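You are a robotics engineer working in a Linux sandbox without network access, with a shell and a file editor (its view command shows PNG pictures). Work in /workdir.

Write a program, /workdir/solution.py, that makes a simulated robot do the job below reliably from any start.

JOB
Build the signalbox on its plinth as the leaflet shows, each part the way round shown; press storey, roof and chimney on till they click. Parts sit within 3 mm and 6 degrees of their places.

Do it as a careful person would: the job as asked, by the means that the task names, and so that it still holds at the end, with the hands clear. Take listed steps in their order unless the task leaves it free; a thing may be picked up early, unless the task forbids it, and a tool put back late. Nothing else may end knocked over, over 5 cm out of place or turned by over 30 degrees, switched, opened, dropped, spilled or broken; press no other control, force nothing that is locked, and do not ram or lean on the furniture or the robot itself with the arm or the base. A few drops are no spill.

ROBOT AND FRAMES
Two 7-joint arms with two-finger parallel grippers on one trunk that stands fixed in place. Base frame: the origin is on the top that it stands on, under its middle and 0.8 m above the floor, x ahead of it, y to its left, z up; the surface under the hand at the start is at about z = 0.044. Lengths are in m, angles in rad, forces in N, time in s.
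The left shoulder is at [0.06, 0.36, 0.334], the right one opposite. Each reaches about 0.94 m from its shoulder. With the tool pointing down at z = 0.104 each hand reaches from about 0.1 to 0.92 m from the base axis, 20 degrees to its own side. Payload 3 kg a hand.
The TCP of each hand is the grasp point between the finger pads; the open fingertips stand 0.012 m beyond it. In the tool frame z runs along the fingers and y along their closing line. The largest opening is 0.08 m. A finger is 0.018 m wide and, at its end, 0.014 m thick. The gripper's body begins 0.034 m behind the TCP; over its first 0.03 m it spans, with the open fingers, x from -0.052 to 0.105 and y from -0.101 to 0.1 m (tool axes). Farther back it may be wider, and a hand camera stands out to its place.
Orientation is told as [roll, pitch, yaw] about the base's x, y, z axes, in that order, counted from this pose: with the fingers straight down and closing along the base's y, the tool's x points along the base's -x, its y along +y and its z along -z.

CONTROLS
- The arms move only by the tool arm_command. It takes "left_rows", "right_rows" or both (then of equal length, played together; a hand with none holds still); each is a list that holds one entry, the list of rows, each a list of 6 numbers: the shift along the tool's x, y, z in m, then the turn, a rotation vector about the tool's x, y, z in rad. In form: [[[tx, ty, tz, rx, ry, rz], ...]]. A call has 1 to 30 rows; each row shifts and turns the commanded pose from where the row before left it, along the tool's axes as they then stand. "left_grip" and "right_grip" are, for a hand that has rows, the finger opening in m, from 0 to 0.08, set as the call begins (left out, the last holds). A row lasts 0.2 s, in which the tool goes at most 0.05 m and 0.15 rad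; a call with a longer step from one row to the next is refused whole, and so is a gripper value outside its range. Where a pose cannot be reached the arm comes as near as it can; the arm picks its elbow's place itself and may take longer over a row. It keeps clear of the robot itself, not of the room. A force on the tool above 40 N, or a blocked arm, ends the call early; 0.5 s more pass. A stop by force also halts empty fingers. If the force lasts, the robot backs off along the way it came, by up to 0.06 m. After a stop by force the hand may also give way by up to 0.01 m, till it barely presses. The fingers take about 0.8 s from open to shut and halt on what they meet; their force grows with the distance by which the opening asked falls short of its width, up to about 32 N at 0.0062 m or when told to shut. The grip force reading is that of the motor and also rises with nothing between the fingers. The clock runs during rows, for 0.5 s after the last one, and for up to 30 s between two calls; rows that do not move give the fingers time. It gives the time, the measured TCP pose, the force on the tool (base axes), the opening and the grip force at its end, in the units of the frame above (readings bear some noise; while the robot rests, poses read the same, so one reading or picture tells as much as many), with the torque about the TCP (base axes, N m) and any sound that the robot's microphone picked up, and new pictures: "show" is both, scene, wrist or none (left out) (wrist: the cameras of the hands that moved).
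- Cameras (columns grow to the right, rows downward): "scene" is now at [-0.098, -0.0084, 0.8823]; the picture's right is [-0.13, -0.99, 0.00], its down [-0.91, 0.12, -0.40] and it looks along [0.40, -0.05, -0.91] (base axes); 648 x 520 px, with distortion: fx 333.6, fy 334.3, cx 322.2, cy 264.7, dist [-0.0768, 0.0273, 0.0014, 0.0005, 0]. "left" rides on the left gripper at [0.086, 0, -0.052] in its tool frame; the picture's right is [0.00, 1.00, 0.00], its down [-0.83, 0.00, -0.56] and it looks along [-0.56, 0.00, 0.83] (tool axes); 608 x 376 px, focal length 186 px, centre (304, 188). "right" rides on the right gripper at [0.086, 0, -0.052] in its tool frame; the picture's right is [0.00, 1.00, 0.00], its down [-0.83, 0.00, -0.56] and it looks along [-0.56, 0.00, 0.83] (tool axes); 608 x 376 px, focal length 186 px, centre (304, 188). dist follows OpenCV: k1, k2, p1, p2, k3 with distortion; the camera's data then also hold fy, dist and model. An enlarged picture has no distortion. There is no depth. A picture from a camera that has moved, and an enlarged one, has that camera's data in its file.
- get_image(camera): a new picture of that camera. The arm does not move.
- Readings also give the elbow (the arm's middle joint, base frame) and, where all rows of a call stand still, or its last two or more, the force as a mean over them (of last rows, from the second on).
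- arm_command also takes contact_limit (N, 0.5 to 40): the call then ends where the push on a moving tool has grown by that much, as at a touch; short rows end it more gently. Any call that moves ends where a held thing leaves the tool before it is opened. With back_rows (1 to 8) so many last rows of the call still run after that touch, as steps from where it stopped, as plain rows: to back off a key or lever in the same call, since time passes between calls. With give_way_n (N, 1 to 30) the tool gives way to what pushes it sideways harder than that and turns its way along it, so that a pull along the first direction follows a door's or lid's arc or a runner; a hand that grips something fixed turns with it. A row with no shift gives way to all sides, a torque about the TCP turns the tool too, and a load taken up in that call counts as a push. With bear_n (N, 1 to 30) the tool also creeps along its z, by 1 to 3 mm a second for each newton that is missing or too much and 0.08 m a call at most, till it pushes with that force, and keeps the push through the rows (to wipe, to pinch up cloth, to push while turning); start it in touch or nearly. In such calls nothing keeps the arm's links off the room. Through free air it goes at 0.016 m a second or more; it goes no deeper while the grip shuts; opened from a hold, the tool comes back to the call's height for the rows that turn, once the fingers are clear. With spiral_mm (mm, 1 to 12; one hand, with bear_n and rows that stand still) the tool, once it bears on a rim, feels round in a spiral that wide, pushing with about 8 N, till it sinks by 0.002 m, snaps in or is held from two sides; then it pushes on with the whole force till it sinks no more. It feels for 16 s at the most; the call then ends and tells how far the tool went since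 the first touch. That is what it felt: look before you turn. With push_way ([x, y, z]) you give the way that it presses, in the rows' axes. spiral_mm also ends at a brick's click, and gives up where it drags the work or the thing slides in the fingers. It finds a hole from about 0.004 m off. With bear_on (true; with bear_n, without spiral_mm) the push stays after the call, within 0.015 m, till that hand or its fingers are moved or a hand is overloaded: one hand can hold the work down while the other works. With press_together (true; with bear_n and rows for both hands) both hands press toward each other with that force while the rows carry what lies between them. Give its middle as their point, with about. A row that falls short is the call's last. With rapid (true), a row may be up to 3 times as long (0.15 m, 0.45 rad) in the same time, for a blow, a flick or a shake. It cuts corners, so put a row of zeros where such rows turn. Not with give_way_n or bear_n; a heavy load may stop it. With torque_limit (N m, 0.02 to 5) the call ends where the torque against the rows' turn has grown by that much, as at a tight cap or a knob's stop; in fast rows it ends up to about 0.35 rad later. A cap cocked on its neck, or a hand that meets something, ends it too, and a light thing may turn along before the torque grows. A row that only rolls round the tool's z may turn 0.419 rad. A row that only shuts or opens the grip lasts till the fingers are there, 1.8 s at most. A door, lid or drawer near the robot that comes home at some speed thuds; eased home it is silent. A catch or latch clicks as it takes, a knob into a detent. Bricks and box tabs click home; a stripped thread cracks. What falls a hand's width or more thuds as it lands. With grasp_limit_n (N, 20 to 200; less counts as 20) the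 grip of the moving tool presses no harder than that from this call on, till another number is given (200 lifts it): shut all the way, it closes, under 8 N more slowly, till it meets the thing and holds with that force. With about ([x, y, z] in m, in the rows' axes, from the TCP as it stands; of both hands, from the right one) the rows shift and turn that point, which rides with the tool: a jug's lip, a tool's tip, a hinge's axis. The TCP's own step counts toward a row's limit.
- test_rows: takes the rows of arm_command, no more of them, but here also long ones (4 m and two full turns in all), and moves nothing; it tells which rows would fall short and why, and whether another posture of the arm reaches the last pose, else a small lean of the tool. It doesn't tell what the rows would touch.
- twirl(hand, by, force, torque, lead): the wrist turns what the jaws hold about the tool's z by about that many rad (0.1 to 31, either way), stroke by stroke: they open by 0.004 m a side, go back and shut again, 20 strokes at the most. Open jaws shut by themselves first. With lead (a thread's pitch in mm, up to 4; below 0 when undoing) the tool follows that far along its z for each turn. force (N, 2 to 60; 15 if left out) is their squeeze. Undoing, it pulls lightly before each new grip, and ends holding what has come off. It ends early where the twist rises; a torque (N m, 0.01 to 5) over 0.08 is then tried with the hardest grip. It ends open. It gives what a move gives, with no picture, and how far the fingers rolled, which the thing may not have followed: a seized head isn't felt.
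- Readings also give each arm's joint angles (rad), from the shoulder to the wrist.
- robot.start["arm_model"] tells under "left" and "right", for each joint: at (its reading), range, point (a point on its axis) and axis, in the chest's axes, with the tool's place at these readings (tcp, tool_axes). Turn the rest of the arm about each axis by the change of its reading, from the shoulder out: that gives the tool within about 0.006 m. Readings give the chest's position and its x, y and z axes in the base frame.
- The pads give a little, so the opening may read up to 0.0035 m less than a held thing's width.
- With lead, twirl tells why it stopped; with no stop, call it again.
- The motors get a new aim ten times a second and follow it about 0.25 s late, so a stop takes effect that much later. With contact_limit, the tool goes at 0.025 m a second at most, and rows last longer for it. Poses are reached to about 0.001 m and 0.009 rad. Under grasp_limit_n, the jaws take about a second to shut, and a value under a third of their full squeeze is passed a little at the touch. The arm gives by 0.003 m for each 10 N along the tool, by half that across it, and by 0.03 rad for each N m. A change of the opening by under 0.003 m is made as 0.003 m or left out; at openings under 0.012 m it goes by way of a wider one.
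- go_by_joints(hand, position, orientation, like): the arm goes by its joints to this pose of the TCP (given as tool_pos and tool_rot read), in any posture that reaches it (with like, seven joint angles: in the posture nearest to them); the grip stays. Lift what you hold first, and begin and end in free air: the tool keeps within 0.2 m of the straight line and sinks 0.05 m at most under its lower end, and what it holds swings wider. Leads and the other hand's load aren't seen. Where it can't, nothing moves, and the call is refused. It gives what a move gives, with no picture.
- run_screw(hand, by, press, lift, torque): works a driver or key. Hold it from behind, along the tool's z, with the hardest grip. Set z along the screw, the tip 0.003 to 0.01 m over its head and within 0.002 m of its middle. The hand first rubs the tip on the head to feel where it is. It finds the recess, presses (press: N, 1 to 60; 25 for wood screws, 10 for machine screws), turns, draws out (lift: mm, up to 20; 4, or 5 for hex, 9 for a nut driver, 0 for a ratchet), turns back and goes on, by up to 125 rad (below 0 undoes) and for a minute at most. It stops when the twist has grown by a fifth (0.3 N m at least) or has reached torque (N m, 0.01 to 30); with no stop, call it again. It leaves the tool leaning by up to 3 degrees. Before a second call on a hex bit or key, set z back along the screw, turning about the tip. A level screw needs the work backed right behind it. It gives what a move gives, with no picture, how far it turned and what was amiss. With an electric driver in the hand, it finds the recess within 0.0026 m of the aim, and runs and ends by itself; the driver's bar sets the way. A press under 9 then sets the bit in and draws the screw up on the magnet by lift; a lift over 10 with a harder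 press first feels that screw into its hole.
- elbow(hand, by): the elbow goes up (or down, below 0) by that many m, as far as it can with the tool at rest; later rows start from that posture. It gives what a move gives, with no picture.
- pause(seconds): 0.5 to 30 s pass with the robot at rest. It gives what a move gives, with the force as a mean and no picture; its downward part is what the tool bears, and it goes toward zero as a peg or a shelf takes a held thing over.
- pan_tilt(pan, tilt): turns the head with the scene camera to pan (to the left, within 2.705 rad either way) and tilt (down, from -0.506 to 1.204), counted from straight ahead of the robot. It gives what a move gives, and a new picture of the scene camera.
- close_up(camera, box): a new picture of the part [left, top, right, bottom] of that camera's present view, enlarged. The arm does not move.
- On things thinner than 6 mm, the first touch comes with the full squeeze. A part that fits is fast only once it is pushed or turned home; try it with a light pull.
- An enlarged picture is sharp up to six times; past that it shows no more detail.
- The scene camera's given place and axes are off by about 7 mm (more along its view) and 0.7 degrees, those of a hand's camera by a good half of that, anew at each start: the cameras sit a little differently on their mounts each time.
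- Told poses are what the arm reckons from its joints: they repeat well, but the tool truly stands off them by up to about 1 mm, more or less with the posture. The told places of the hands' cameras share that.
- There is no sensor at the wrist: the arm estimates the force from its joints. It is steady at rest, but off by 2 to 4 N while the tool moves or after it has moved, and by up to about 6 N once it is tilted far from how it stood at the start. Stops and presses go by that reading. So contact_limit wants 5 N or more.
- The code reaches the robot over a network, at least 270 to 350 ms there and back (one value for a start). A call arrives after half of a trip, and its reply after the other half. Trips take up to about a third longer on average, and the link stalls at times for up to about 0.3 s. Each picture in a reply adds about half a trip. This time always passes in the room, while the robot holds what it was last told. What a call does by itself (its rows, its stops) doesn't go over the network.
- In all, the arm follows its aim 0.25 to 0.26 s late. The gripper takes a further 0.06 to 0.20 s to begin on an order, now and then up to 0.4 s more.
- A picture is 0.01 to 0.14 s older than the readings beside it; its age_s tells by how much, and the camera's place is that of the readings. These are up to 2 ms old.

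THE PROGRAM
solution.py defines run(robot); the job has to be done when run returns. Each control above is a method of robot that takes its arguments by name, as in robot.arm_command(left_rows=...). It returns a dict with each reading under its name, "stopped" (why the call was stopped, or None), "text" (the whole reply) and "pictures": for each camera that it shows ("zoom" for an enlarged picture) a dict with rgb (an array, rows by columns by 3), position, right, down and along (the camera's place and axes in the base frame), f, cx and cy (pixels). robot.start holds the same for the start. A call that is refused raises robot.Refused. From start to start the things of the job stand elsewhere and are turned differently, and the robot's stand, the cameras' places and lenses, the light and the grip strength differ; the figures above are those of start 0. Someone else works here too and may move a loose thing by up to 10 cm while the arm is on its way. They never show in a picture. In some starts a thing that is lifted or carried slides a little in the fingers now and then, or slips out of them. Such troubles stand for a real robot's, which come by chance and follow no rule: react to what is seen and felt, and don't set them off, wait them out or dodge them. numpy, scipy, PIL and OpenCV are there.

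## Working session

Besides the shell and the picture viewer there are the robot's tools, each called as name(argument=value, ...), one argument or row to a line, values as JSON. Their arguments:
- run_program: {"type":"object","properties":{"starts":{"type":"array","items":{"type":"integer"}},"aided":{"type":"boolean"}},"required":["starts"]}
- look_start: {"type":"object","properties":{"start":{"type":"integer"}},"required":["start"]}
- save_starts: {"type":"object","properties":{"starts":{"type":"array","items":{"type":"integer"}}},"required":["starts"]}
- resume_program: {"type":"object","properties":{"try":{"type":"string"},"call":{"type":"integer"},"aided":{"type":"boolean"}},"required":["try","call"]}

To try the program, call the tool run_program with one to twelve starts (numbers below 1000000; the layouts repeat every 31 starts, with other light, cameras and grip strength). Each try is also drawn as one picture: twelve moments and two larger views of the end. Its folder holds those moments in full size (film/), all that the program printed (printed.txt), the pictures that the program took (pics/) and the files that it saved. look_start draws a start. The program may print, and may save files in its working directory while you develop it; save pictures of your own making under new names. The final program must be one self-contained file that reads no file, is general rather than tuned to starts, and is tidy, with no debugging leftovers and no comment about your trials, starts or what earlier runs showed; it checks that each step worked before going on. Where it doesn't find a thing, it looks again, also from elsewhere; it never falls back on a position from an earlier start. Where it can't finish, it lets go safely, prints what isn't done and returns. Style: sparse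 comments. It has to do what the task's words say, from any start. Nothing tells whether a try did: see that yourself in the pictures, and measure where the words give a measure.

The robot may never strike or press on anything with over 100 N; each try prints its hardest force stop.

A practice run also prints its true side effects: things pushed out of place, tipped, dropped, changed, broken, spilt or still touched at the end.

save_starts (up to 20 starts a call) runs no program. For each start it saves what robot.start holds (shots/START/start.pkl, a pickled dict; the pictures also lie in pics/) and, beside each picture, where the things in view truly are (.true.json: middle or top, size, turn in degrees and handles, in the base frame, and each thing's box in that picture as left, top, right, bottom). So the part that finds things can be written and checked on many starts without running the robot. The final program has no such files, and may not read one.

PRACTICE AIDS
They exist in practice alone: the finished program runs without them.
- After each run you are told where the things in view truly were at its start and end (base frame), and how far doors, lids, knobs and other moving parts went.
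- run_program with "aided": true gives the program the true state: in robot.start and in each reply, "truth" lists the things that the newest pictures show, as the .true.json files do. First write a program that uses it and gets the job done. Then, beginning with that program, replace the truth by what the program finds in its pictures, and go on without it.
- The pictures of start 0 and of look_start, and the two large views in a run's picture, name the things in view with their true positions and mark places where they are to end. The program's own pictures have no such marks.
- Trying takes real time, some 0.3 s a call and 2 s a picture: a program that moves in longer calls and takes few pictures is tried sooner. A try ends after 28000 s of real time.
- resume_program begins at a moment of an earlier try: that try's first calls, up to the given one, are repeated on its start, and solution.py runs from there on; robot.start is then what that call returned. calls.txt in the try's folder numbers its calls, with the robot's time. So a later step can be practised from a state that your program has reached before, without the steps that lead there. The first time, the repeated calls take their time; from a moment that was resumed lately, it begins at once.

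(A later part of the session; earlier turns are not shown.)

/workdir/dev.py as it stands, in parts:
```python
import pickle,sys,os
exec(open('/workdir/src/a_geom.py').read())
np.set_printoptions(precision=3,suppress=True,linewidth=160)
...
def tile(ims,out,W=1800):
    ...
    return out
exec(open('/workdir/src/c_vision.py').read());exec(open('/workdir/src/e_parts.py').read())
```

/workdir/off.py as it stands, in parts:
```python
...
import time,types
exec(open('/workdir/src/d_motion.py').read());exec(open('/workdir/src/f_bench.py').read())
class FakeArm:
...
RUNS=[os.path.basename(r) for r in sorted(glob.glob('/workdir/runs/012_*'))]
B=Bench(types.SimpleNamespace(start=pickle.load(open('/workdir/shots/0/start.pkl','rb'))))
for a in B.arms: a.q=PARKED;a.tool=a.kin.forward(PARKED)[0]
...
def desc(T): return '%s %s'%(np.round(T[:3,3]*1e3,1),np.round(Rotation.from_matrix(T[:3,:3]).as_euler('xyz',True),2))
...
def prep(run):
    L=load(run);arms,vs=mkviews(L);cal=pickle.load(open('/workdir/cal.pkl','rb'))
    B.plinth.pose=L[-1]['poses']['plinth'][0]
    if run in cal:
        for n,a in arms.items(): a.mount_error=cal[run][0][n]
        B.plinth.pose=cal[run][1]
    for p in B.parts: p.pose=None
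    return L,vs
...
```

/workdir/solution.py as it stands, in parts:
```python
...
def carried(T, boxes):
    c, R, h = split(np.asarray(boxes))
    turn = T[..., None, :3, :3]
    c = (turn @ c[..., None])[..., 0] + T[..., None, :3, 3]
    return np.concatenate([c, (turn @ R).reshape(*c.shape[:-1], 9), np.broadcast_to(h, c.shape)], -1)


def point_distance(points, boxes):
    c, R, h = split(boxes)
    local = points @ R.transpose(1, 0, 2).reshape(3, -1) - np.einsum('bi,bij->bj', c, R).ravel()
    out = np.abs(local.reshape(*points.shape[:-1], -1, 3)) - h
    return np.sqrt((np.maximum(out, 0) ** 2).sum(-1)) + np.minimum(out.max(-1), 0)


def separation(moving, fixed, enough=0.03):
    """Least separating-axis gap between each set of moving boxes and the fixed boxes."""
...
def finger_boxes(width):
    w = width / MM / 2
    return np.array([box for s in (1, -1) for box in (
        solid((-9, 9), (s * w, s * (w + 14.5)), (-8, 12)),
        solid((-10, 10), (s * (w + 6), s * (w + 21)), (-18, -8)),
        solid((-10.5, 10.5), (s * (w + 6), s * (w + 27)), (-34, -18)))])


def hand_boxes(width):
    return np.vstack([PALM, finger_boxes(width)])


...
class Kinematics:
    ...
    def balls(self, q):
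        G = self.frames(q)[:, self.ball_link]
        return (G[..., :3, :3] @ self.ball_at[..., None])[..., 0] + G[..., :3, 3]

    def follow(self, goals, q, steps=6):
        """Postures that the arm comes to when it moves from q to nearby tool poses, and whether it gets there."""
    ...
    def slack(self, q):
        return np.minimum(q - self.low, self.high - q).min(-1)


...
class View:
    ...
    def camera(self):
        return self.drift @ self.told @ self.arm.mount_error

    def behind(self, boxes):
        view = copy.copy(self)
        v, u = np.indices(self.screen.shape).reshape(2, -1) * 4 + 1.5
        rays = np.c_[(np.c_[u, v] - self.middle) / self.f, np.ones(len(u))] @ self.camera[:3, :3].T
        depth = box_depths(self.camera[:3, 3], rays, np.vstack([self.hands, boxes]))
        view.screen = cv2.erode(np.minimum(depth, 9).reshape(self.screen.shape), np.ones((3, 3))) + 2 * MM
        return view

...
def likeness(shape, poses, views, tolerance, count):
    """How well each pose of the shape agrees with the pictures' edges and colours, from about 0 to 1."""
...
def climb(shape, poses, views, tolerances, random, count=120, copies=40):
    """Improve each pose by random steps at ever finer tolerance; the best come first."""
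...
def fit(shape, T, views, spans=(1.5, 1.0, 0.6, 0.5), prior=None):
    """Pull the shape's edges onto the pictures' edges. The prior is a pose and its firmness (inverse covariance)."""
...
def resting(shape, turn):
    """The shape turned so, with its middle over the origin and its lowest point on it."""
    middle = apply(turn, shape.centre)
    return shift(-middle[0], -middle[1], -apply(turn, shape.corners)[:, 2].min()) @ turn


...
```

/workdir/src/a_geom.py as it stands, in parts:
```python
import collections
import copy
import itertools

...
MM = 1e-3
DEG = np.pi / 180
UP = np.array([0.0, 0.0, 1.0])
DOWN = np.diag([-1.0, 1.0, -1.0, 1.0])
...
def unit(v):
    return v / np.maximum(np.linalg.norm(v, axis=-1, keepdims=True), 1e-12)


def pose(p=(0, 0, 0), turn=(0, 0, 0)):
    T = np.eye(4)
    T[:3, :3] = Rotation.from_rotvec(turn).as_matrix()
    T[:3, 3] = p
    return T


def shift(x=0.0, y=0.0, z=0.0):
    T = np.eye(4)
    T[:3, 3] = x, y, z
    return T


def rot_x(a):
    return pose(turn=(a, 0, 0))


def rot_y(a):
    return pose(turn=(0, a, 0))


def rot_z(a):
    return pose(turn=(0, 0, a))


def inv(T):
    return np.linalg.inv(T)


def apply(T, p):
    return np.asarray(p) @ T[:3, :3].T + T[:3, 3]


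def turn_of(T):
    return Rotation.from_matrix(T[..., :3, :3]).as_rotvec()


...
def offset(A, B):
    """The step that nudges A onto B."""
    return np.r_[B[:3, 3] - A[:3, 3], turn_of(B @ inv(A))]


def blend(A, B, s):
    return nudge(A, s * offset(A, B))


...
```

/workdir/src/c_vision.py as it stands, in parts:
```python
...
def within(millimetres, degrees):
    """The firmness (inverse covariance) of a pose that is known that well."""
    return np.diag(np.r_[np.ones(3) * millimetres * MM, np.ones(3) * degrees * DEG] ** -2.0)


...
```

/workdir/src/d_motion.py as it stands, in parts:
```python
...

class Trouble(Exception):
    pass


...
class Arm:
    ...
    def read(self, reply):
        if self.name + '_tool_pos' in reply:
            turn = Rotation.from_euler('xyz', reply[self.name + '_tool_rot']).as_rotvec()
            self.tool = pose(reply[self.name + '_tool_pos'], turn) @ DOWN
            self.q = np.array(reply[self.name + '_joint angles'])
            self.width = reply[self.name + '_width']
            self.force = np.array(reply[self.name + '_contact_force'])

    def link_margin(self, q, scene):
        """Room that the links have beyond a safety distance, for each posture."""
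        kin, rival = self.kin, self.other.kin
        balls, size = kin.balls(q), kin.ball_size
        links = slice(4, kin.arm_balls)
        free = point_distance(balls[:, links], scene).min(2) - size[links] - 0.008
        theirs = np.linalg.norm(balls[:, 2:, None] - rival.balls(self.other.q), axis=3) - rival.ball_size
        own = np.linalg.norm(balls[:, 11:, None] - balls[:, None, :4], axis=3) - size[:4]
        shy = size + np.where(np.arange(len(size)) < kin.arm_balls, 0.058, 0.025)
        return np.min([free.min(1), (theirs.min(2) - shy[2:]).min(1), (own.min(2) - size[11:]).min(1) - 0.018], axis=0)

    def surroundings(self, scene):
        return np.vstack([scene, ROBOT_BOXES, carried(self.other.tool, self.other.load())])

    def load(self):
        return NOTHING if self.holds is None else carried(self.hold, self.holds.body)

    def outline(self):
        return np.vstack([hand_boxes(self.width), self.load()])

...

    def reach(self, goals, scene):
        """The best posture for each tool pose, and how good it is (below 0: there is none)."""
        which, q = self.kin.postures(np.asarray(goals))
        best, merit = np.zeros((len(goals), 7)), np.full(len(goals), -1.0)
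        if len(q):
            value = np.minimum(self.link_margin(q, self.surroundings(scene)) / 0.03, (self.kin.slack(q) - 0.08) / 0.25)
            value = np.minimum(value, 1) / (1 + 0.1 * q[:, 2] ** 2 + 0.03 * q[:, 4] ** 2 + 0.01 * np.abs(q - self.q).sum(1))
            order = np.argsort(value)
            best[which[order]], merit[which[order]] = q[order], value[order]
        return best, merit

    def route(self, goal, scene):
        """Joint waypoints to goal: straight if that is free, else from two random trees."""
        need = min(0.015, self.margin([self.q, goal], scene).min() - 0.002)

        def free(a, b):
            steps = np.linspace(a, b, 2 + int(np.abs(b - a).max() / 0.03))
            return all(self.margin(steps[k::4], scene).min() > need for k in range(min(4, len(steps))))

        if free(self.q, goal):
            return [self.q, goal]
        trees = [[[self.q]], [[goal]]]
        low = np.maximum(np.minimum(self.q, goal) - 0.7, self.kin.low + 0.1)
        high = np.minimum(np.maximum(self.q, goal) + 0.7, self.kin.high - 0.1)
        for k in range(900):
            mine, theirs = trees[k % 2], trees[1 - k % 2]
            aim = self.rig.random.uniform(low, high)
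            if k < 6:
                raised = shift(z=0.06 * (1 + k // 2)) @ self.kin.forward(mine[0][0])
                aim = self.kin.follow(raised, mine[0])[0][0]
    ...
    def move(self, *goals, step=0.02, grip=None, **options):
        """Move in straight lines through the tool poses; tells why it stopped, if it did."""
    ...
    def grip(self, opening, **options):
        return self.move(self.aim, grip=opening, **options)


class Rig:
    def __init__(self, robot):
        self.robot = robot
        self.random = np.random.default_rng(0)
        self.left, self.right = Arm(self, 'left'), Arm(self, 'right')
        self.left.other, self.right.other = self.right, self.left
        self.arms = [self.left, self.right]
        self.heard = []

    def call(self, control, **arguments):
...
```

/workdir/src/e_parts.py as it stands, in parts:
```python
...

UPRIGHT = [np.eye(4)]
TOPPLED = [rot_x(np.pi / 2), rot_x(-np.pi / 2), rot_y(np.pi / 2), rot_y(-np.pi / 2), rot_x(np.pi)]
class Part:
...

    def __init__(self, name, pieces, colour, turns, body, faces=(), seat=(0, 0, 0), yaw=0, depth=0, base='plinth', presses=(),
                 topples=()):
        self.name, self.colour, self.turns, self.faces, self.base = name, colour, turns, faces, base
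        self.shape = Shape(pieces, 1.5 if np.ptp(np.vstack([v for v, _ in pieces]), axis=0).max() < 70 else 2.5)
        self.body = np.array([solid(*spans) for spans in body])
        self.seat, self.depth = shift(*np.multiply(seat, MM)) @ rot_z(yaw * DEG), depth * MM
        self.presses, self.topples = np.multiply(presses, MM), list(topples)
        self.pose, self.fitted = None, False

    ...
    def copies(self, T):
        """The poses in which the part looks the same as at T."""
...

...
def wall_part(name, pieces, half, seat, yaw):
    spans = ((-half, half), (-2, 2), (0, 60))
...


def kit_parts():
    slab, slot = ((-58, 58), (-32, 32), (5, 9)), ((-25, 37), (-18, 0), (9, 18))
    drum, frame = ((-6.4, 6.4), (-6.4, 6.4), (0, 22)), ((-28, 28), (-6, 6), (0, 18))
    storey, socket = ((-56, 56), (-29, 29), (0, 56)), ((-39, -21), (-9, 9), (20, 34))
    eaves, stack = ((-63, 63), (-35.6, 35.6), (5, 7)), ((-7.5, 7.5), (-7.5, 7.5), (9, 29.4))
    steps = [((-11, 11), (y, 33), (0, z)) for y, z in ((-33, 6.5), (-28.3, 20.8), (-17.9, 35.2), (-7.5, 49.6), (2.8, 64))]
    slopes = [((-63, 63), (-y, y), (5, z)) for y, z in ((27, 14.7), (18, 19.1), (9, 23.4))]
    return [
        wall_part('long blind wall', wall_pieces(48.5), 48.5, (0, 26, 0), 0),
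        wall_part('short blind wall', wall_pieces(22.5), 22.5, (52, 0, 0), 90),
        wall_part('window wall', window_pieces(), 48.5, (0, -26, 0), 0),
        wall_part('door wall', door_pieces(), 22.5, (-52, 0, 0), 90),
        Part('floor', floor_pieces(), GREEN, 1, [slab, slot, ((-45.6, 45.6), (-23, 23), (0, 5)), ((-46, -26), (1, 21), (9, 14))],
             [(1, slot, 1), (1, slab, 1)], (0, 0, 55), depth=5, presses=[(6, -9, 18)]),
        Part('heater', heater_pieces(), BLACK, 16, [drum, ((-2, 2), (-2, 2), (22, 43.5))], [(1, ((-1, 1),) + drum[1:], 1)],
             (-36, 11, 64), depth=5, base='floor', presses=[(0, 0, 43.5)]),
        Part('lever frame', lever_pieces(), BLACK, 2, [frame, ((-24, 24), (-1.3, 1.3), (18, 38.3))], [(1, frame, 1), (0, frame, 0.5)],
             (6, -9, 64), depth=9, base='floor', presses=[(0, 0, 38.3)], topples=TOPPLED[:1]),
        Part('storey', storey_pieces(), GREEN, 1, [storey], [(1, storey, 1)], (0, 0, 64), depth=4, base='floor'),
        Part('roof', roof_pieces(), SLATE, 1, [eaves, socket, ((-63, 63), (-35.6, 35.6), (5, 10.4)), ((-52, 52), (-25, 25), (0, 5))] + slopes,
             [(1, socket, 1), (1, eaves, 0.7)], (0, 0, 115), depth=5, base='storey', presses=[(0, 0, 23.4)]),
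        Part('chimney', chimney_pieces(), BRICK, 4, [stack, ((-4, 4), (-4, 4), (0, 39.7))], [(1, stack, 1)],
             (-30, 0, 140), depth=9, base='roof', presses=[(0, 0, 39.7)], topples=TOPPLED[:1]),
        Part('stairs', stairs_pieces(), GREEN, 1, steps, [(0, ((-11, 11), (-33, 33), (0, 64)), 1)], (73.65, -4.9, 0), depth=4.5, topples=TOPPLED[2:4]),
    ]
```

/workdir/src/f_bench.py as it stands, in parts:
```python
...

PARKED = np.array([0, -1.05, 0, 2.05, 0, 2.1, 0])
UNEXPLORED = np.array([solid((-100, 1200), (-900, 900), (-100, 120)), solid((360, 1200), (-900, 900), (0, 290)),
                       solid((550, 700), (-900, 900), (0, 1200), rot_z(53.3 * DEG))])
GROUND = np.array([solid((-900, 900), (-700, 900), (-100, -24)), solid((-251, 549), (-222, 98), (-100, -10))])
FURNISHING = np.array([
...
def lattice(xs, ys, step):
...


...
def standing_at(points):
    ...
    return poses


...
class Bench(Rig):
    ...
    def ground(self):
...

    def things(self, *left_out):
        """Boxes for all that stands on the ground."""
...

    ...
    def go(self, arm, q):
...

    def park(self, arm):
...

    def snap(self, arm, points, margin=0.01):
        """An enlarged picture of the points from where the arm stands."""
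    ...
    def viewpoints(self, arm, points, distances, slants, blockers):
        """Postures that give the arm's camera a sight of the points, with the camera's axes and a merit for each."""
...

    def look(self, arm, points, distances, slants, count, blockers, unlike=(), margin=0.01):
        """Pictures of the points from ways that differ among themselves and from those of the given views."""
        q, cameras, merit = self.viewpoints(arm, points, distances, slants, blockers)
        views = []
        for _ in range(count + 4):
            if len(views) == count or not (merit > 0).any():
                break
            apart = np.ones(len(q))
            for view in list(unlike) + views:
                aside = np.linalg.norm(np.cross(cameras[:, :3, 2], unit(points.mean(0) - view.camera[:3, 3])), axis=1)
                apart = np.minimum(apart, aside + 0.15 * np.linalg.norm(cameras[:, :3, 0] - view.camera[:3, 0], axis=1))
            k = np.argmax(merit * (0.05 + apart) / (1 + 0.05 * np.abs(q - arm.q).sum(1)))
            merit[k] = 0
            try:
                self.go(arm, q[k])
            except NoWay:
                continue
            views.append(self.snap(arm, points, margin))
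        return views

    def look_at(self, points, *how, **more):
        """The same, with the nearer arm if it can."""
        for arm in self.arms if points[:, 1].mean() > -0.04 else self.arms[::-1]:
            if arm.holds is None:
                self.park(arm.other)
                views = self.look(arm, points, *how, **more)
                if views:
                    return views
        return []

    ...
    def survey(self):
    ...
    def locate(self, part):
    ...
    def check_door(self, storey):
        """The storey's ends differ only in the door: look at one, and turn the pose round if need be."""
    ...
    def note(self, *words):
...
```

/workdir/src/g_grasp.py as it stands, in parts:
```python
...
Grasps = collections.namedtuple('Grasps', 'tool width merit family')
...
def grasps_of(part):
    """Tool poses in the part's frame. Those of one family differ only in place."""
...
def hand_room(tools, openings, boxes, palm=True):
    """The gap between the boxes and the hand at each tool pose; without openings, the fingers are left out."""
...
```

```bash
cd /workdir && python3 - <<'E'
s=open('src/d_motion.py').read()
s=s.replace('''class Trouble(Exception):''','''PARKED = np.array([0, -1.05, 0, 2.05, 0, 2.1, 0])


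class Trouble(Exception):''')
s=s.replace("def link_margin(self, q, scene):","def link_margin(self, q, scene, alone=False):").replace("rival.balls(self.other.q)","rival.balls(PARKED if alone else self.other.q)")
s=s.replace("def reach(self, goals, scene):","def reach(self, goals, scene, alone=False):").replace("self.link_margin(q, self.surroundings(scene)) / 0.03","self.link_margin(q, self.surroundings(scene), alone) / 0.03")
s=s.replace('''        which, q = self.kin.postures(np.asarray(goals))
        best, merit = np.zeros((len(goals), 7)), np.full(len(goals), -1.0)
        if len(q):
''','''        best, merit = np.zeros((len(goals), 7)), np.full(len(goals), -1.0)
        which, q = self.kin.postures(np.asarray(goals)) if len(goals) else ([], [])
        if len(q):
''')
s=s.replace('''    def route(self''','''    def trace(self, q, goals, scene):
        """The postures in which straight moves from q pass the tool poses, or None if they can't."""
        path = [q]
        for goal in goals:
            q, arrives = self.kin.follow(goal[None], [path[-1]], 10)
            if not arrives[0] or self.kin.slack(q[0]) < 0.05 or self.link_margin(q, self.surroundings(scene), True)[0] < -0.002:
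                return None
            path.append(q[0])
        return path[1:]

    def route(self''')
s=s.replace("        self.heard = []\n","")
open('src/d_motion.py','w').write(s)
s=open('src/f_bench.py').read()
s=s.replace("PARKED = np.array([0, -1.05, 0, 2.05, 0, 2.1, 0])\n","")
open('src/f_bench.py','w').write(s)

s=open('src/e_parts.py').read()
s=s.replace('''        self.presses, self.topples = np.multiply(presses, MM), list(topples)
''','''        self.top, self.topples = np.multiply(top, MM), list(topples)
        self.set_down = self.seat
''').replace("presses=(),","top=(0, 0, 0),")
import re
s=re.sub(r"presses=\[(\([^)]*\))\]",r"top=\1",s)
s=s.replace("(0, 0, 64), depth=4, base='floor'),","(0, 0, 64), depth=4, base='floor', top=(0, 0, 56)),")
open('src/e_parts.py','w').write(s)
E
cat >> src/g_grasp.py <<'E'


def opened(width, play):
    return np.clip(width + play, 0.013, 0.08)


def pushes(tools, opening=0.0):
    """Ways to push with the fingertips, given as their poses in the part's frame."""
    tools = np.array([tool @ shift(z=-0.012) @ rot_z(flip) for tool in tools for flip in (0, np.pi)])
    return Grasps(tools, np.full(len(tools), opening), np.ones(len(tools)), np.arange(len(tools)))


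def squared(hold, grasp):
    """A part's pose in the hand, once the pads have turned and centred it as the grasp has it."""
    stray = hold @ grasp
    return shift(stray[0, 3], 0, stray[2, 3]) @ rot_y(turn_of(stray)[1]) @ inv(grasp)


SLIPS = np.array([shift(x * MM, 0, z * MM) @ rot_y(a * DEG) for x in range(-10, 11, 2) for z in range(-6, 17, 2)
                  for a in (-45, -38, -31, -25, -20, -15, -11, -7, -3, 0, 3, 7, 11, 15, 20, 25, 31, 38, 45)])
E
cat > src/h_build.py <<'E'


# ---------------------------------------------------------------- building

PICK_PLAY, SEAT_PLAY = 0.012, 0.006
CLICKING = ('storey', 'roof', 'chimney')


def raised(T, height):
    return shift(z=height) @ T


class Builder(Bench):
    def fitness(self, part, grasps, T, play, need, enough, arms=None):
        """How well the arms can take the part at T by each grasp, indexed by arm, copy of the pose and grasp."""
        tools = (part.copies(T)[:, None] @ grasps.tool).reshape(-1, 4, 4)
        openings, merit = np.tile(opened(grasps.width, play), part.turns), np.tile(grasps.merit, part.turns)
        family = (grasps.family + 1000 * np.arange(part.turns)[:, None]).ravel()
        lean = np.arccos(np.clip(-tools[:, 2, 2], -1, 1))
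        value = (lean < 100 * DEG) / (1 + (lean / 0.9) ** 2)
        for boxes, scale in ((self.ground(), 2.5), (self.things(part), 1)):
            k = np.flatnonzero(value)
            value[k] *= np.clip((scale * hand_room(tools[k], openings[k], boxes) - need) / (enough - need), 0, 1) ** 0.7
        order = np.argsort(value * merit)
        leaders = {family[k]: k for k in order[value[order] > 0]}
        table = np.zeros((2, family.max() + 1))
        for row, arm in zip(table, self.arms):
            if arm in (arms or self.arms):
                row[list(leaders)] = arm.reach(tools[list(leaders.values())], self.scene(part), True)[1]
        return (np.clip(table[:, family], 0, 0.6) / 0.6 * value).reshape(2, part.turns, -1)

    def seat_of(self, part):
        return self.plinth.pose @ part.seat

    def seatings(self, part, grasps, arms=None):
        """Poses at which the part may be let go over its seat, each with the fitness of the grasps there."""
        heights = (0, 0.006, 0.009, 0.012, 0.015) if part.depth > 0.03 else (0,)
        poses = [raised(self.plinth.pose @ part.set_down, height) for height in heights]
        return [(T, self.fitness(part, grasps, T, SEAT_PLAY, 0.0006, 0.003, arms) * (0.5 - 10 * height if height else 1))
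                for T, height in zip(poses, heights)]

    def free_spot(self, part):
        """The place on the board with most room around it that both arms reach."""
        points = apply(self.plinth.pose, lattice((-0.12, 0.25), (-0.16, -0.09), 0.01) + (0, 0, -0.01))
        room = point_distance(points + (0, 0, 0.02), self.things(part)).min(1)
        return points[np.argmax(np.minimum(room, part.shape.radius + 0.07) - 0.05 * np.abs(points[:, 1]))]

    def stages(self, part, grasps, seat_value):
        """Poses in which the part may be stood on the board to be gripped anew, each with the worth of that."""
        spot, stages = shift(*self.free_spot(part)), []
        for yaw in np.arange(0, 2 * np.pi / part.turns, np.pi / 4):
            T = spot @ rot_z(yaw) @ resting(part.shape, np.eye(4))
            if separation(carried(T[None], part.body), self.things(part))[0] > 0.008:
                stages.append((T, (self.fitness(part, grasps, T, PICK_PLAY, 0.002, 0.007).max(1) * seat_value * grasps.merit).max()))
        return [stage for stage in stages if stage[1] > 0]

    def standoff(self, boxes, T, way, scene, least):
        """How far boxes that stand at T have to go along a way to be well clear of the scene."""
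        steps = np.arange(least, 0.16, 0.005)
        room = separation(carried(standing_at(np.outer(steps, way)) @ T, boxes), scene)
        return steps[np.argmax(np.minimum(room, 0.02))]

    def entry(self, arm, part, tool, opening):
        """The pose from which the hand goes straight in to the tool pose."""
        hand = np.vstack([hand_boxes(opening), finger_boxes(0)])
        return tool @ shift(z=-self.standoff(hand, tool, -tool[:3, 2], self.scene(), 0.04))

    def overhead(self, part, T):
        return self.standoff(part.body, T, UP, self.scene(part), 0.03)

    def way_in(self, arm, part, tool, opening, lift):
        """The posture to begin from, if the arm can go straight in to the tool pose and then straight up."""
        scene, start = self.scene(part), self.entry(arm, part, tool, opening)
        q, merit = arm.reach([tool], scene, True)
        passed = np.array([blend(tool, end, s) for end in (start, raised(tool, lift)) for s in (0.15, 0.3, 0.6, 1)])
        if merit[0] > 0 and hand_room(passed, np.full(len(passed), opening), scene).min() > 0.0005:
            inward, upward = (arm.trace(q[0], [end], scene) for end in (start, raised(tool, lift)))
            if inward and upward:
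                return inward[0], upward[0]
        return None

    def choose_grasp(self, part):
        grasps = grasps_of(part)
        seat_value = np.max([value.max(1) for _, value in self.seatings(part, grasps)], axis=0)
        pick_value = self.fitness(part, grasps, part.pose, PICK_PLAY, 0.002, 0.007) * grasps.merit
        value = pick_value * seat_value[:, None]
        part.stages = []
        if value.max() < 0.12 and 'wall' not in part.name:
            part.stages = self.stages(part, grasps, seat_value)
            for T, worth in part.stages:
                staging = self.fitness(part, grasps, T, SEAT_PLAY, 0.002, 0.007).max(1)
                value = np.maximum(value, 0.6 * worth * pick_value * staging[:, None])
        for _ in range(40):
            side, turn, k = np.unravel_index(value.argmax(), value.shape)
            if value[side, turn, k] <= 0:
                break
            arm, T = self.arms[side], part.copies(part.pose)[turn]
            postures = self.way_in(arm, part, T @ grasps.tool[k], opened(grasps.width[k], PICK_PLAY), self.overhead(part, T))
            if postures:
                self.note('grasp', arm.name, value[side, turn, k], 'merit', grasps.merit[k], 'seat', seat_value[side, k], grasps.tool[k] @ DOWN, len(part.stages))
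                part.pose = T
                return arm, grasps.tool[k], grasps.width[k], postures[0]
            value[side, turn, grasps.family == grasps.family[k]] *= 0.8
            value[side, turn, k] = 0
        raise Trouble('the %s lies where no hand can take it' % part.name)

    def pick(self, part):
        arm, grasp, width, q = self.choose_grasp(part)
        self.park(arm.other)
        arm.grip(opened(width, PICK_PLAY))
        self.go(arm, q)
        view = self.snap(arm, part.outline(), 0.015).behind(self.things(part))
        found = fit(part.shape, part.pose, [view], (3, 2, 1.5, 1, 0.6, 0.5), (part.pose, within(1, 0.5)))
        self.note('before grasp', found.share, found.seen, offset(part.pose, found.pose) / np.repeat([MM, DEG], 3))
        if found.share < 0.5 and found.seen > 20:
            raise Trouble('the %s is no longer where it was' % part.name)
        part.pose, start = found.pose, arm.aim
        if arm.move(part.pose @ grasp, step=0.004, contact_limit=9):
            arm.move(start)
            raise Trouble('the fingers met something on the way to the %s' % part.name)
        arm.grip(0)
        self.note('gripped', arm.width / MM, width / MM, arm.force)
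        if not max(width - 0.0045, 0.0004) < arm.width < width + 0.0015:
            arm.grip(opened(max(width, arm.width), PICK_PLAY))
            arm.move(start)
            raise Trouble('the fingers did not close on the %s' % part.name)
        arm.holds, arm.hold, arm.held_width = part, squared(inv(arm.tool) @ part.pose, grasp), arm.width
        lift = self.overhead(part, part.pose)
        arm.move(raised(arm.aim, 0.012), step=0.004) or arm.move(raised(arm.aim, lift - 0.012), step=0.012)
        self.check_hold(arm)
        return arm, width

    def check_hold(self, arm):
        part = arm.holds
        part.pose = arm.tool @ arm.hold
        if arm.width < max(arm.held_width - 0.003, 0.0004):
            arm.holds = None
            raise Trouble('the %s slipped out of the fingers' % part.name)

    def steady(self, view, base, part):
        """The view, shifted so that the base stands in it just where it is taken to be."""
        found = fit(base.shape, base.pose, [view.behind(self.things(base))], (2.5, 1.5, 1, 0.6, 0.5), (base.pose, within(1.2, 0.2)))
        self.note('steady', view.arm.name, found.share, found.seen, offset(base.pose, found.pose) / np.repeat([MM, DEG], 3))
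        view.drift = base.pose @ inv(found.pose) if found.share > 0.45 else np.eye(4)
        return view.behind(self.things(part))

    def watch(self, arm, part, base, post):
        """Pictures of the part and its base from the working hand and, moved to its post if asked, from the other."""
        points = np.vstack([part.outline(), base.outline()])
        views = [self.snap(arm, points)]
        if post:
            lower = part.outline()[np.argsort(part.outline()[:, 2])[:len(part.shape.corners) * 2 // 3]]
            self.posted = bool(self.move_to_see(arm.other, lower, (0.3, 0.38), (50, 62, 72), self.things(part), views))
        if self.posted:
            views.append(self.snap(arm.other, points))
        return [self.steady(view, base, part) for view in views]

    def gauge(self, arm, views):
        """Measure how the part sits in the hand; gives the pose at which the pictures show it."""
        part, tool = arm.holds, views[0].drift @ arm.tool
        guesses = tool @ SLIPS @ arm.hold
        spread = np.kron(np.eye(2), tool[:3, :3])
        firmness = spread @ within((3, 0.5, 3), (0.25, 4, 0.25)) @ spread.T
        fits = []
        for T in [tool @ arm.hold] + list(guesses[np.argsort(-likeness(part.shape, guesses, views, 0.002, 200))[:3]]):
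            found = fit(part.shape, T, views, (2.5, 1.5, 1, 0.6, 0.5), (T, firmness))
            fits.append((likeness(part.shape, found.pose[None], views, 0.0008, 400)[0] + 0.5 * found.share + 0.02 * (not fits), found))
        found = max(fits, key=lambda pair: pair[0])[1]
        self.note('gauge', found.share, found.seen, offset(arm.hold, inv(tool) @ found.pose) / np.repeat([MM, DEG], 3), [round(f[0], 2) for f in fits])
        if found.share < 0.5:
            return tool @ arm.hold
        arm.hold = inv(tool) @ found.pose
        return found.pose

    def destination(self, arm, width):
        """Where the part in the hand goes: its pose there, the posture above it, and whether that is its seat."""
        part = arm.holds
        grasp = Grasps(inv(arm.hold)[None], np.array([width]), np.ones(1), np.zeros(1, int))
        options = [(T, value, True) for T, value in self.seatings(part, grasp, [arm])]
        options += [(T, 0.1 * worth * self.fitness(part, grasp, T, SEAT_PLAY, 0.001, 0.007, [arm]), False) for T, worth in part.stages]
        ranked = [(value[self.arms.index(arm), k, 0], copy, seat) for T, value, seat in options for k, copy in enumerate(part.copies(T))]
        for value, T, seat in sorted(ranked, key=lambda option: -option[0]):
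            postures = value > 0 and self.way_in(arm, part, T @ grasp.tool[0], opened(width, SEAT_PLAY), self.overhead(part, T))
            if postures:
                return T, postures[1], seat
        raise Trouble('the %s cannot be set down as it is held' % part.name)

    def deliver(self, arm, width):
        part = arm.holds
        T, q, seat = self.destination(arm, width)
        self.note('deliver', seat, inv(self.plinth.pose) @ T)
        self.go(arm, q)
        self.check_hold(arm)
        self.posted = False
        if seat:
            self.seat(arm, T)
        else:
            self.gauge(arm, [self.snap(arm, part.outline()).behind(self.things(part))])
            arm.move(raised(T, 0.004) @ inv(arm.hold), step=0.005, contact_limit=9)
            arm.move(raised(T, -0.001) @ inv(arm.hold), step=0.001, contact_limit=5)
        self.release(arm, width)
        part.pose = T
        if seat:
            self.finish(arm, part)

    def release(self, arm, width):
        part, arm.holds = arm.holds, None
        part.pose = arm.tool @ arm.hold
        arm.grip(opened(width, SEAT_PLAY))
        arm.move(self.entry(arm, part, arm.aim, arm.opening), step=0.008)

    def seat(self, arm, T):
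        part, base = arm.holds, self.named[arm.holds.base]
        rim = part.depth - (T[2, 3] - (self.plinth.pose @ part.set_down)[2, 3])
        for attempt in range(4):
            for height in ([rim + 0.007] if attempt == 0 else []) + [None]:
                self.check_hold(arm)
                hold = inv(arm.tool) @ self.gauge(arm, self.watch(arm, part, base, attempt == 0 and height is not None))
                if height:
                    self.note('lower', arm.move(raised(T, height) @ inv(hold), step=0.005, contact_limit=10))
            if self.insert(arm, T @ inv(hold), rim, part.name in CLICKING):
                return
            arm.move(raised(arm.tool, T[2, 3] + rim + 0.007 - (arm.tool @ hold)[2, 3]), step=0.004)
        raise Trouble('the %s does not go into its place' % part.name)

    def insert(self, arm, goal, rim, clicks):
        """Lower the hand to the goal, feeling for the way in where the part lands on the rim."""
        def height():
            self.note('  at', offset(goal, arm.tool) / np.repeat([MM, DEG], 3), arm.force)
            return arm.tool[2, 3] - goal[2, 3]

        def bear(force, **options):
            arm.move(*[arm.aim] * 6, bear_n=force, push_way=(-arm.aim[2, :3]).tolist(), **options)
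            arm.aim = arm.tool.copy()

        arm.move(raised(goal, rim + 0.002), step=0.003)
        height()
        stopped = arm.move(raised(goal, max(rim - 0.005, -0.001)), step=0.001, contact_limit=7)
        if height() > rim - 0.002 and stopped:
            bear(10, spiral_mm=3)
            if height() > rim - 0.002:
                return False
            goal = shift(*(arm.tool - goal)[:2, 3]) @ goal
        if height() > 0.006:
            arm.move(raised(goal, 0.003), step=0.003, contact_limit=10)
            height()
        bear(25 if clicks else 7)
        return height() < 0.0015

    def push(self, part, T, ways, travel, force):
        """Push with the fingertips on the part till it stands at T; it begins that far short of it."""
        value = self.fitness(part, ways, T, 0, 0.0005, 0.003) / [[[1 + 0.1 * np.abs(arm.q - PARKED).sum() ** -0.5]] for arm in self.arms]
        for side, turn, k in zip(*np.unravel_index(np.argsort(-value, axis=None)[:8], value.shape)):
            arm, goal = self.arms[side], part.copies(T)[turn] @ ways.tool[k]
            first = shift(*(0.004 * unit(travel) + travel)) @ goal
            postures = value[side, turn, k] > 0 and self.way_in(arm, part, first, ways.width[k], 0)
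            if postures:
                break
        else:
            raise Trouble('no hand can push on the %s' % part.name)
        self.park(arm.other)
        self.posted = False
        arm.grip(ways.width[k])
        self.go(arm, postures[0])
        start = arm.aim
        arm.move(first, step=0.005, contact_limit=9) or arm.move(goal, step=0.0015, contact_limit=8)
        self.note('  pushed', offset(goal, arm.tool) / np.repeat([MM, DEG], 3), arm.force)
        arm.move(*[arm.aim] * 8, bear_n=force, push_way=(-unit(travel) @ arm.aim[:3, :3]).tolist())
        self.note('  bore', offset(goal, arm.tool) / np.repeat([MM, DEG], 3), arm.force)
        arm.aim = arm.tool.copy()
        arm.move(arm.aim @ shift(z=-0.012), start, step=0.008)
        return arm

    def press(self, part, height):
        ways = pushes([shift(*part.top) @ rot_z(yaw) @ DOWN for yaw in ([0] if part.name == 'storey' else np.arange(4) * np.pi / 4)],
                      0.046 if part.name == 'storey' else 0)
        return self.push(part, self.seat_of(part), ways, height * UP, 28 if part.name in CLICKING else 8)

    def slide_in(self, stairs):
        ways = pushes([shift(x, -0.0283, 0.0136) @ rot_x(54 * DEG) @ rot_x(lean * DEG) @ shift(z=9 * MM * abs(np.sin(lean * DEG))) @ DOWN
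                       for x in (0.002, 0.006) for lean in (-12, -6, 0, 6, 12)])
        return self.push(stairs, raised(self.seat_of(stairs), 0.003), ways, -STAIRS_SLIDE * self.plinth.pose[:3, 1], 6)

    def misfit(self, arm, part):
        """How far the pictures show the part to be from its seat."""
        seat = self.seat_of(part)
        views = self.watch(arm, part, self.named[part.base], not self.posted)
        guesses = np.array([part.pose] + [raised(seat, height) for height in np.arange(0, min(part.depth, 0.016) + MM, 0.002)])
        poses = climb(part.shape, guesses, views, [0.0015] * 3 + [0.001] * 3, self.random, 300, 20)[0]
        found = fit(part.shape, poses[0], views, prior=(poses[0], within(2, 2)))
        part.pose = found.pose
        error = min((offset(copy, found.pose) for copy in part.copies(seat)), key=lambda step: np.linalg.norm(step[3:]))
        self.note('misfit', found.share, found.seen, error / np.repeat([MM, DEG], 3))
        if found.share < 0.5:
            raise Trouble('the %s is not seen in its place' % part.name)
        return error * (1, 1, 1, 1, 1, part.turns <= 4)

    def finish(self, arm, part):
        if part.name == 'stairs':
            arm = self.slide_in(part)
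            part.pose = self.seat_of(part)
        for attempt in range(3):
            error = self.misfit(arm, part)
            if np.linalg.norm(error[:3]) < 0.0015 and np.linalg.norm(error[3:]) < 2.5 * DEG:
                part.pose, part.fitted = self.seat_of(part), True
                return
            if np.linalg.norm(error[:2]) > 0.002 or attempt == 2:
                break
            arm = self.press(part, max(error[2], 0) + 0.002)
        raise Trouble('the %s does not sit right' % part.name)

    def install(self, part):
        for _ in range(6):
            try:
                self.locate(part)
                if part.name == 'storey':
                    self.check_door(part)
                self.deliver(*self.pick(part))
                if part.fitted:
                    return
            except Trouble as trouble:
                self.note('TROUBLE', trouble)
                if any(arm.holds for arm in self.arms):
                    raise
        raise Trouble('the %s would not go into its place' % part.name)

    def build(self):
        self.survey()
        for part in self.parts:
            self.install(part)


def run(robot):
    Builder(robot).build()
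E
python3 - <<'E'
s=open('/workdir/src/f_bench.py').read()
old=s[s.index("    def look(self, arm"):s.index("    def look_at(")]
new='''    def move_to_see(self, arm, points, distances, slants, blockers, unlike):
        """Bring the camera to a sight of the points that differs from those of the given views, if there is one."""
        q, cameras, merit = self.viewpoints(arm, points, distances, slants, blockers)
        apart = np.ones(len(q))
        for view in unlike:
            aside = np.linalg.norm(np.cross(cameras[:, :3, 2], unit(points.mean(0) - view.camera[:3, 3])), axis=1)
            apart = np.minimum(apart, aside + 0.15 * np.linalg.norm(cameras[:, :3, 0] - view.camera[:3, 0], axis=1))
        for k in np.argsort(-merit * (0.05 + apart) / (1 + 0.05 * np.abs(q - arm.q).sum(1)))[:4]:
            with contextlib.suppress(NoWay):
                self.go(arm, q[k])
                return True
        return False

    def look(self, arm, points, distances, slants, count, blockers, unlike=(), margin=0.01):
        views = []
        while len(views) < count and self.move_to_see(arm, points, distances, slants, blockers, list(unlike) + views):
            views.append(self.snap(arm, points, margin))
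        return views

'''
s=s.replace(old,new)
open('/workdir/src/f_bench.py','w').write(s)
s=open('/workdir/src/a_geom.py').read()
s=s.replace("import collections\n","import collections\nimport contextlib\n")
open('/workdir/src/a_geom.py','w').write(s)
s=open('/workdir/src/e_parts.py').read()
s=s.replace("    return [\n        wall_part('long","    parts = [\n        wall_part('long")
s=s.rstrip()+'''
    parts[-1].set_down = parts[-1].seat @ shift(y=0.033 - STAIRS_SLIDE) @ rot_x(-np.arctan(0.0045 / (0.0664 - STAIRS_SLIDE))) @ shift(y=-0.033)
    return parts
'''
s=s.replace("UPRIGHT = [np.eye(4)]","STAIRS_SLIDE = 0.028\nUPRIGHT = [np.eye(4)]")
s=s.replace("depth=4.5, topples","depth=4.5, top=(0, 20, 64), topples")
s=s.replace("self.pose, self.fitted = None, False","self.pose, self.fitted, self.stages = None, False, []")
open('/workdir/src/e_parts.py','w').write(s)
E
cat > build_dev.sh <<'E'
cd /workdir; (cat src/[a-g]_*.py; sed '/^def run(robot)/,$d' src/h_build.py; echo "BASE = Builder"; cat devtail.py body.py) > solution.py; python3 -c "import ast;ast.parse(open('solution.py').read())"
E
sed -i "s#exec(open('/workdir/src/f_bench.py').read())#exec(open('/workdir/src/f_bench.py').read());exec(open('/workdir/src/g_grasp.py').read());exec(open('/workdir/src/h_build.py').read())#; s/B=Bench(/B=Builder(/" off.py
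cat > t.py <<'E'
from off import *
TP=pickle.load(open('tp.pkl','rb'))
B.note=lambda *w: print('   ',*[desc(x) if getattr(x,'shape',0)==(4,4) else np.round(x,2) if isinstance(x,(float,np.ndarray)) else x for x in w])
for run in RUNS[int(sys.argv[1])::4]:
    L,vs=prep(run);print(run)
    for p in B.parts: p.pose=TP[run,p.name]
    for p in B.parts:
        t0=time.time();print(p.name)
        try:
            arm,g,w,q=B.choose_grasp(p);arm.holds=p;arm.hold=inv(g);T,q,seat=B.destination(arm,w);arm.holds=None
            print('      seat',seat,desc(inv(B.plinth.pose)@T),'%.1fs'%(time.time()-t0))
        except Trouble as e: print('   TROUBLE',e)
        for a in B.arms: a.holds=None
        p.pose=B.seat_of(p)
E
python3 t.py 0 | paste - - - | cut -c1-210
```

```text
012_start62	long blind wall	    grasp left 0.9 merit 0.9 seat 1.0 [-14.3   0.   39.5] [  0.   0. 180.] 0
      seat True [ 0. 26.  0.] [0. 0. 0.] 3.0s	short blind wall	    grasp left 0.07 merit 0.63 seat 0.21 [-16.9   0.   61.7] [  0.  45. 180.] 0
      seat True [52.  0. 12.] [ 0.  0. 90.] 2.7s	window wall	    grasp left 0.98 merit 0.98 seat 1.0 [ 0.   0.  39.5] [0. 0. 0.] 0
      seat True [  0. -26.   0.] [0. 0. 0.] 2.9s	door wall	    grasp right 0.98 merit 0.98 seat 1.0 [ 0.   0.  39.5] [0. 0. 0.] 0
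      seat True [-52.   0.   0.] [ 0.  0. 90.] 3.0s	floor	    grasp left 0.39 merit 0.91 seat 0.78 [ 1.8  0.  13.7] [ 0. 15.  0.] 0
   TROUBLE the floor cannot be set down as it is held	heater	    grasp left 0.47 merit 0.56 seat 0.92 [-2.8  0.  21.4] [  0.  15. 180.] 0
      seat True [-36.  11.  64.] [  0.   0. 135.] 2.1s	lever frame	    grasp left 0.71 merit 0.71 seat 1.0 [ 0.  0. 24.] [0. 0. 0.] 0
      seat True [ 6. -9. 64.] [0. 0. 0.] 0.8s	storey	    grasp left 0.83 merit 0.97 seat 0.92 [-2.8  0.  38.5] [  0.  15. 180.] 0
      seat True [ 0.  0. 64.] [0. 0. 0.] 0.4s	roof	    grasp left 0.71 merit 0.71 seat 1.0 [-30.    0.   31.5] [0. 0. 0.] 0
      seat True [  0.   0. 115.] [0. 0. 0.] 0.5s	chimney	    grasp right 0.14 merit 0.74 seat 0.21 [-13.7   0.   22.7] [  0.  75. 180.] 0
      seat True [-30.   0. 140.] [ 0.  0. 90.] 0.8s	stairs	    grasp left 0.0 merit 0.06 seat 0.0 [ 0.  41.2 68.2] [  0. -45. -90.] 5
      seat False [  40. -160.  -10.] [  0.     0.   -90.16] 1.9s	012_start68	long blind wall
    grasp left 0.9 merit 0.9 seat 1.0 [-14.3   0.   39.5] [  0.   0. 180.] 0	      seat True [-0. 26.  0.] [0. 0. 0.] 2.8s	short blind wall
    grasp left 0.07 merit 0.63 seat 0.21 [-16.9   0.   61.7] [  0.  45. 180.] 0	      seat True [52.  0. 12.] [ 0.  0. 90.] 2.7s	window wall
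    grasp left 0.98 merit 0.98 seat 1.0 [ 0.   0.  39.5] [0. 0. 0.] 0	      seat True [  0. -26.   0.] [0. 0. 0.] 2.5s	door wall
    grasp right 0.81 merit 0.95 seat 0.92 [ 3.3  0.  42.5] [ 0. 15.  0.] 0	      seat True [-52.  -0.   0.] [  0.   0. -90.] 3.0s	floor
    grasp left 0.67 merit 0.67 seat 1.0 [23.  -9.  22.5] [0. 0. 0.] 0	      seat True [ 0.  0. 55.] [0. 0. 0.] 0.5s	heater
    grasp left 0.57 merit 0.57 seat 1.0 [-0.  0. 22.] [0. 0. 0.] 0	      seat True [-36.  11.  64.] [  0.    0.  112.5] 2.3s	lever frame
    grasp left 0.71 merit 0.71 seat 1.0 [ 0.  0. 24.] [0. 0. 0.] 0	      seat True [ 6. -9. 64.] [0. 0. 0.] 0.8s	storey
    grasp right 0.59 merit 0.92 seat 0.75 [-8.3  0.  42.3] [  0. -30.   0.] 0	      seat True [ 0.  0. 64.] [0. 0. 0.] 0.3s	roof
    grasp left 0.71 merit 0.71 seat 1.0 [-30.   0.  34.] [0. 0. 0.] 0	      seat True [  0.   0. 115.] [0. 0. 0.] 0.5s	chimney
   TROUBLE the chimney lies where no hand can take it	stairs	    grasp right 0.07 merit 0.94 seat 0.0 [ 0.   2.3 46.3] [  0. -15. -90.] 5
      seat False [  40. -160.  -10.] [ 0.    0.   44.97] 1.7s		
```

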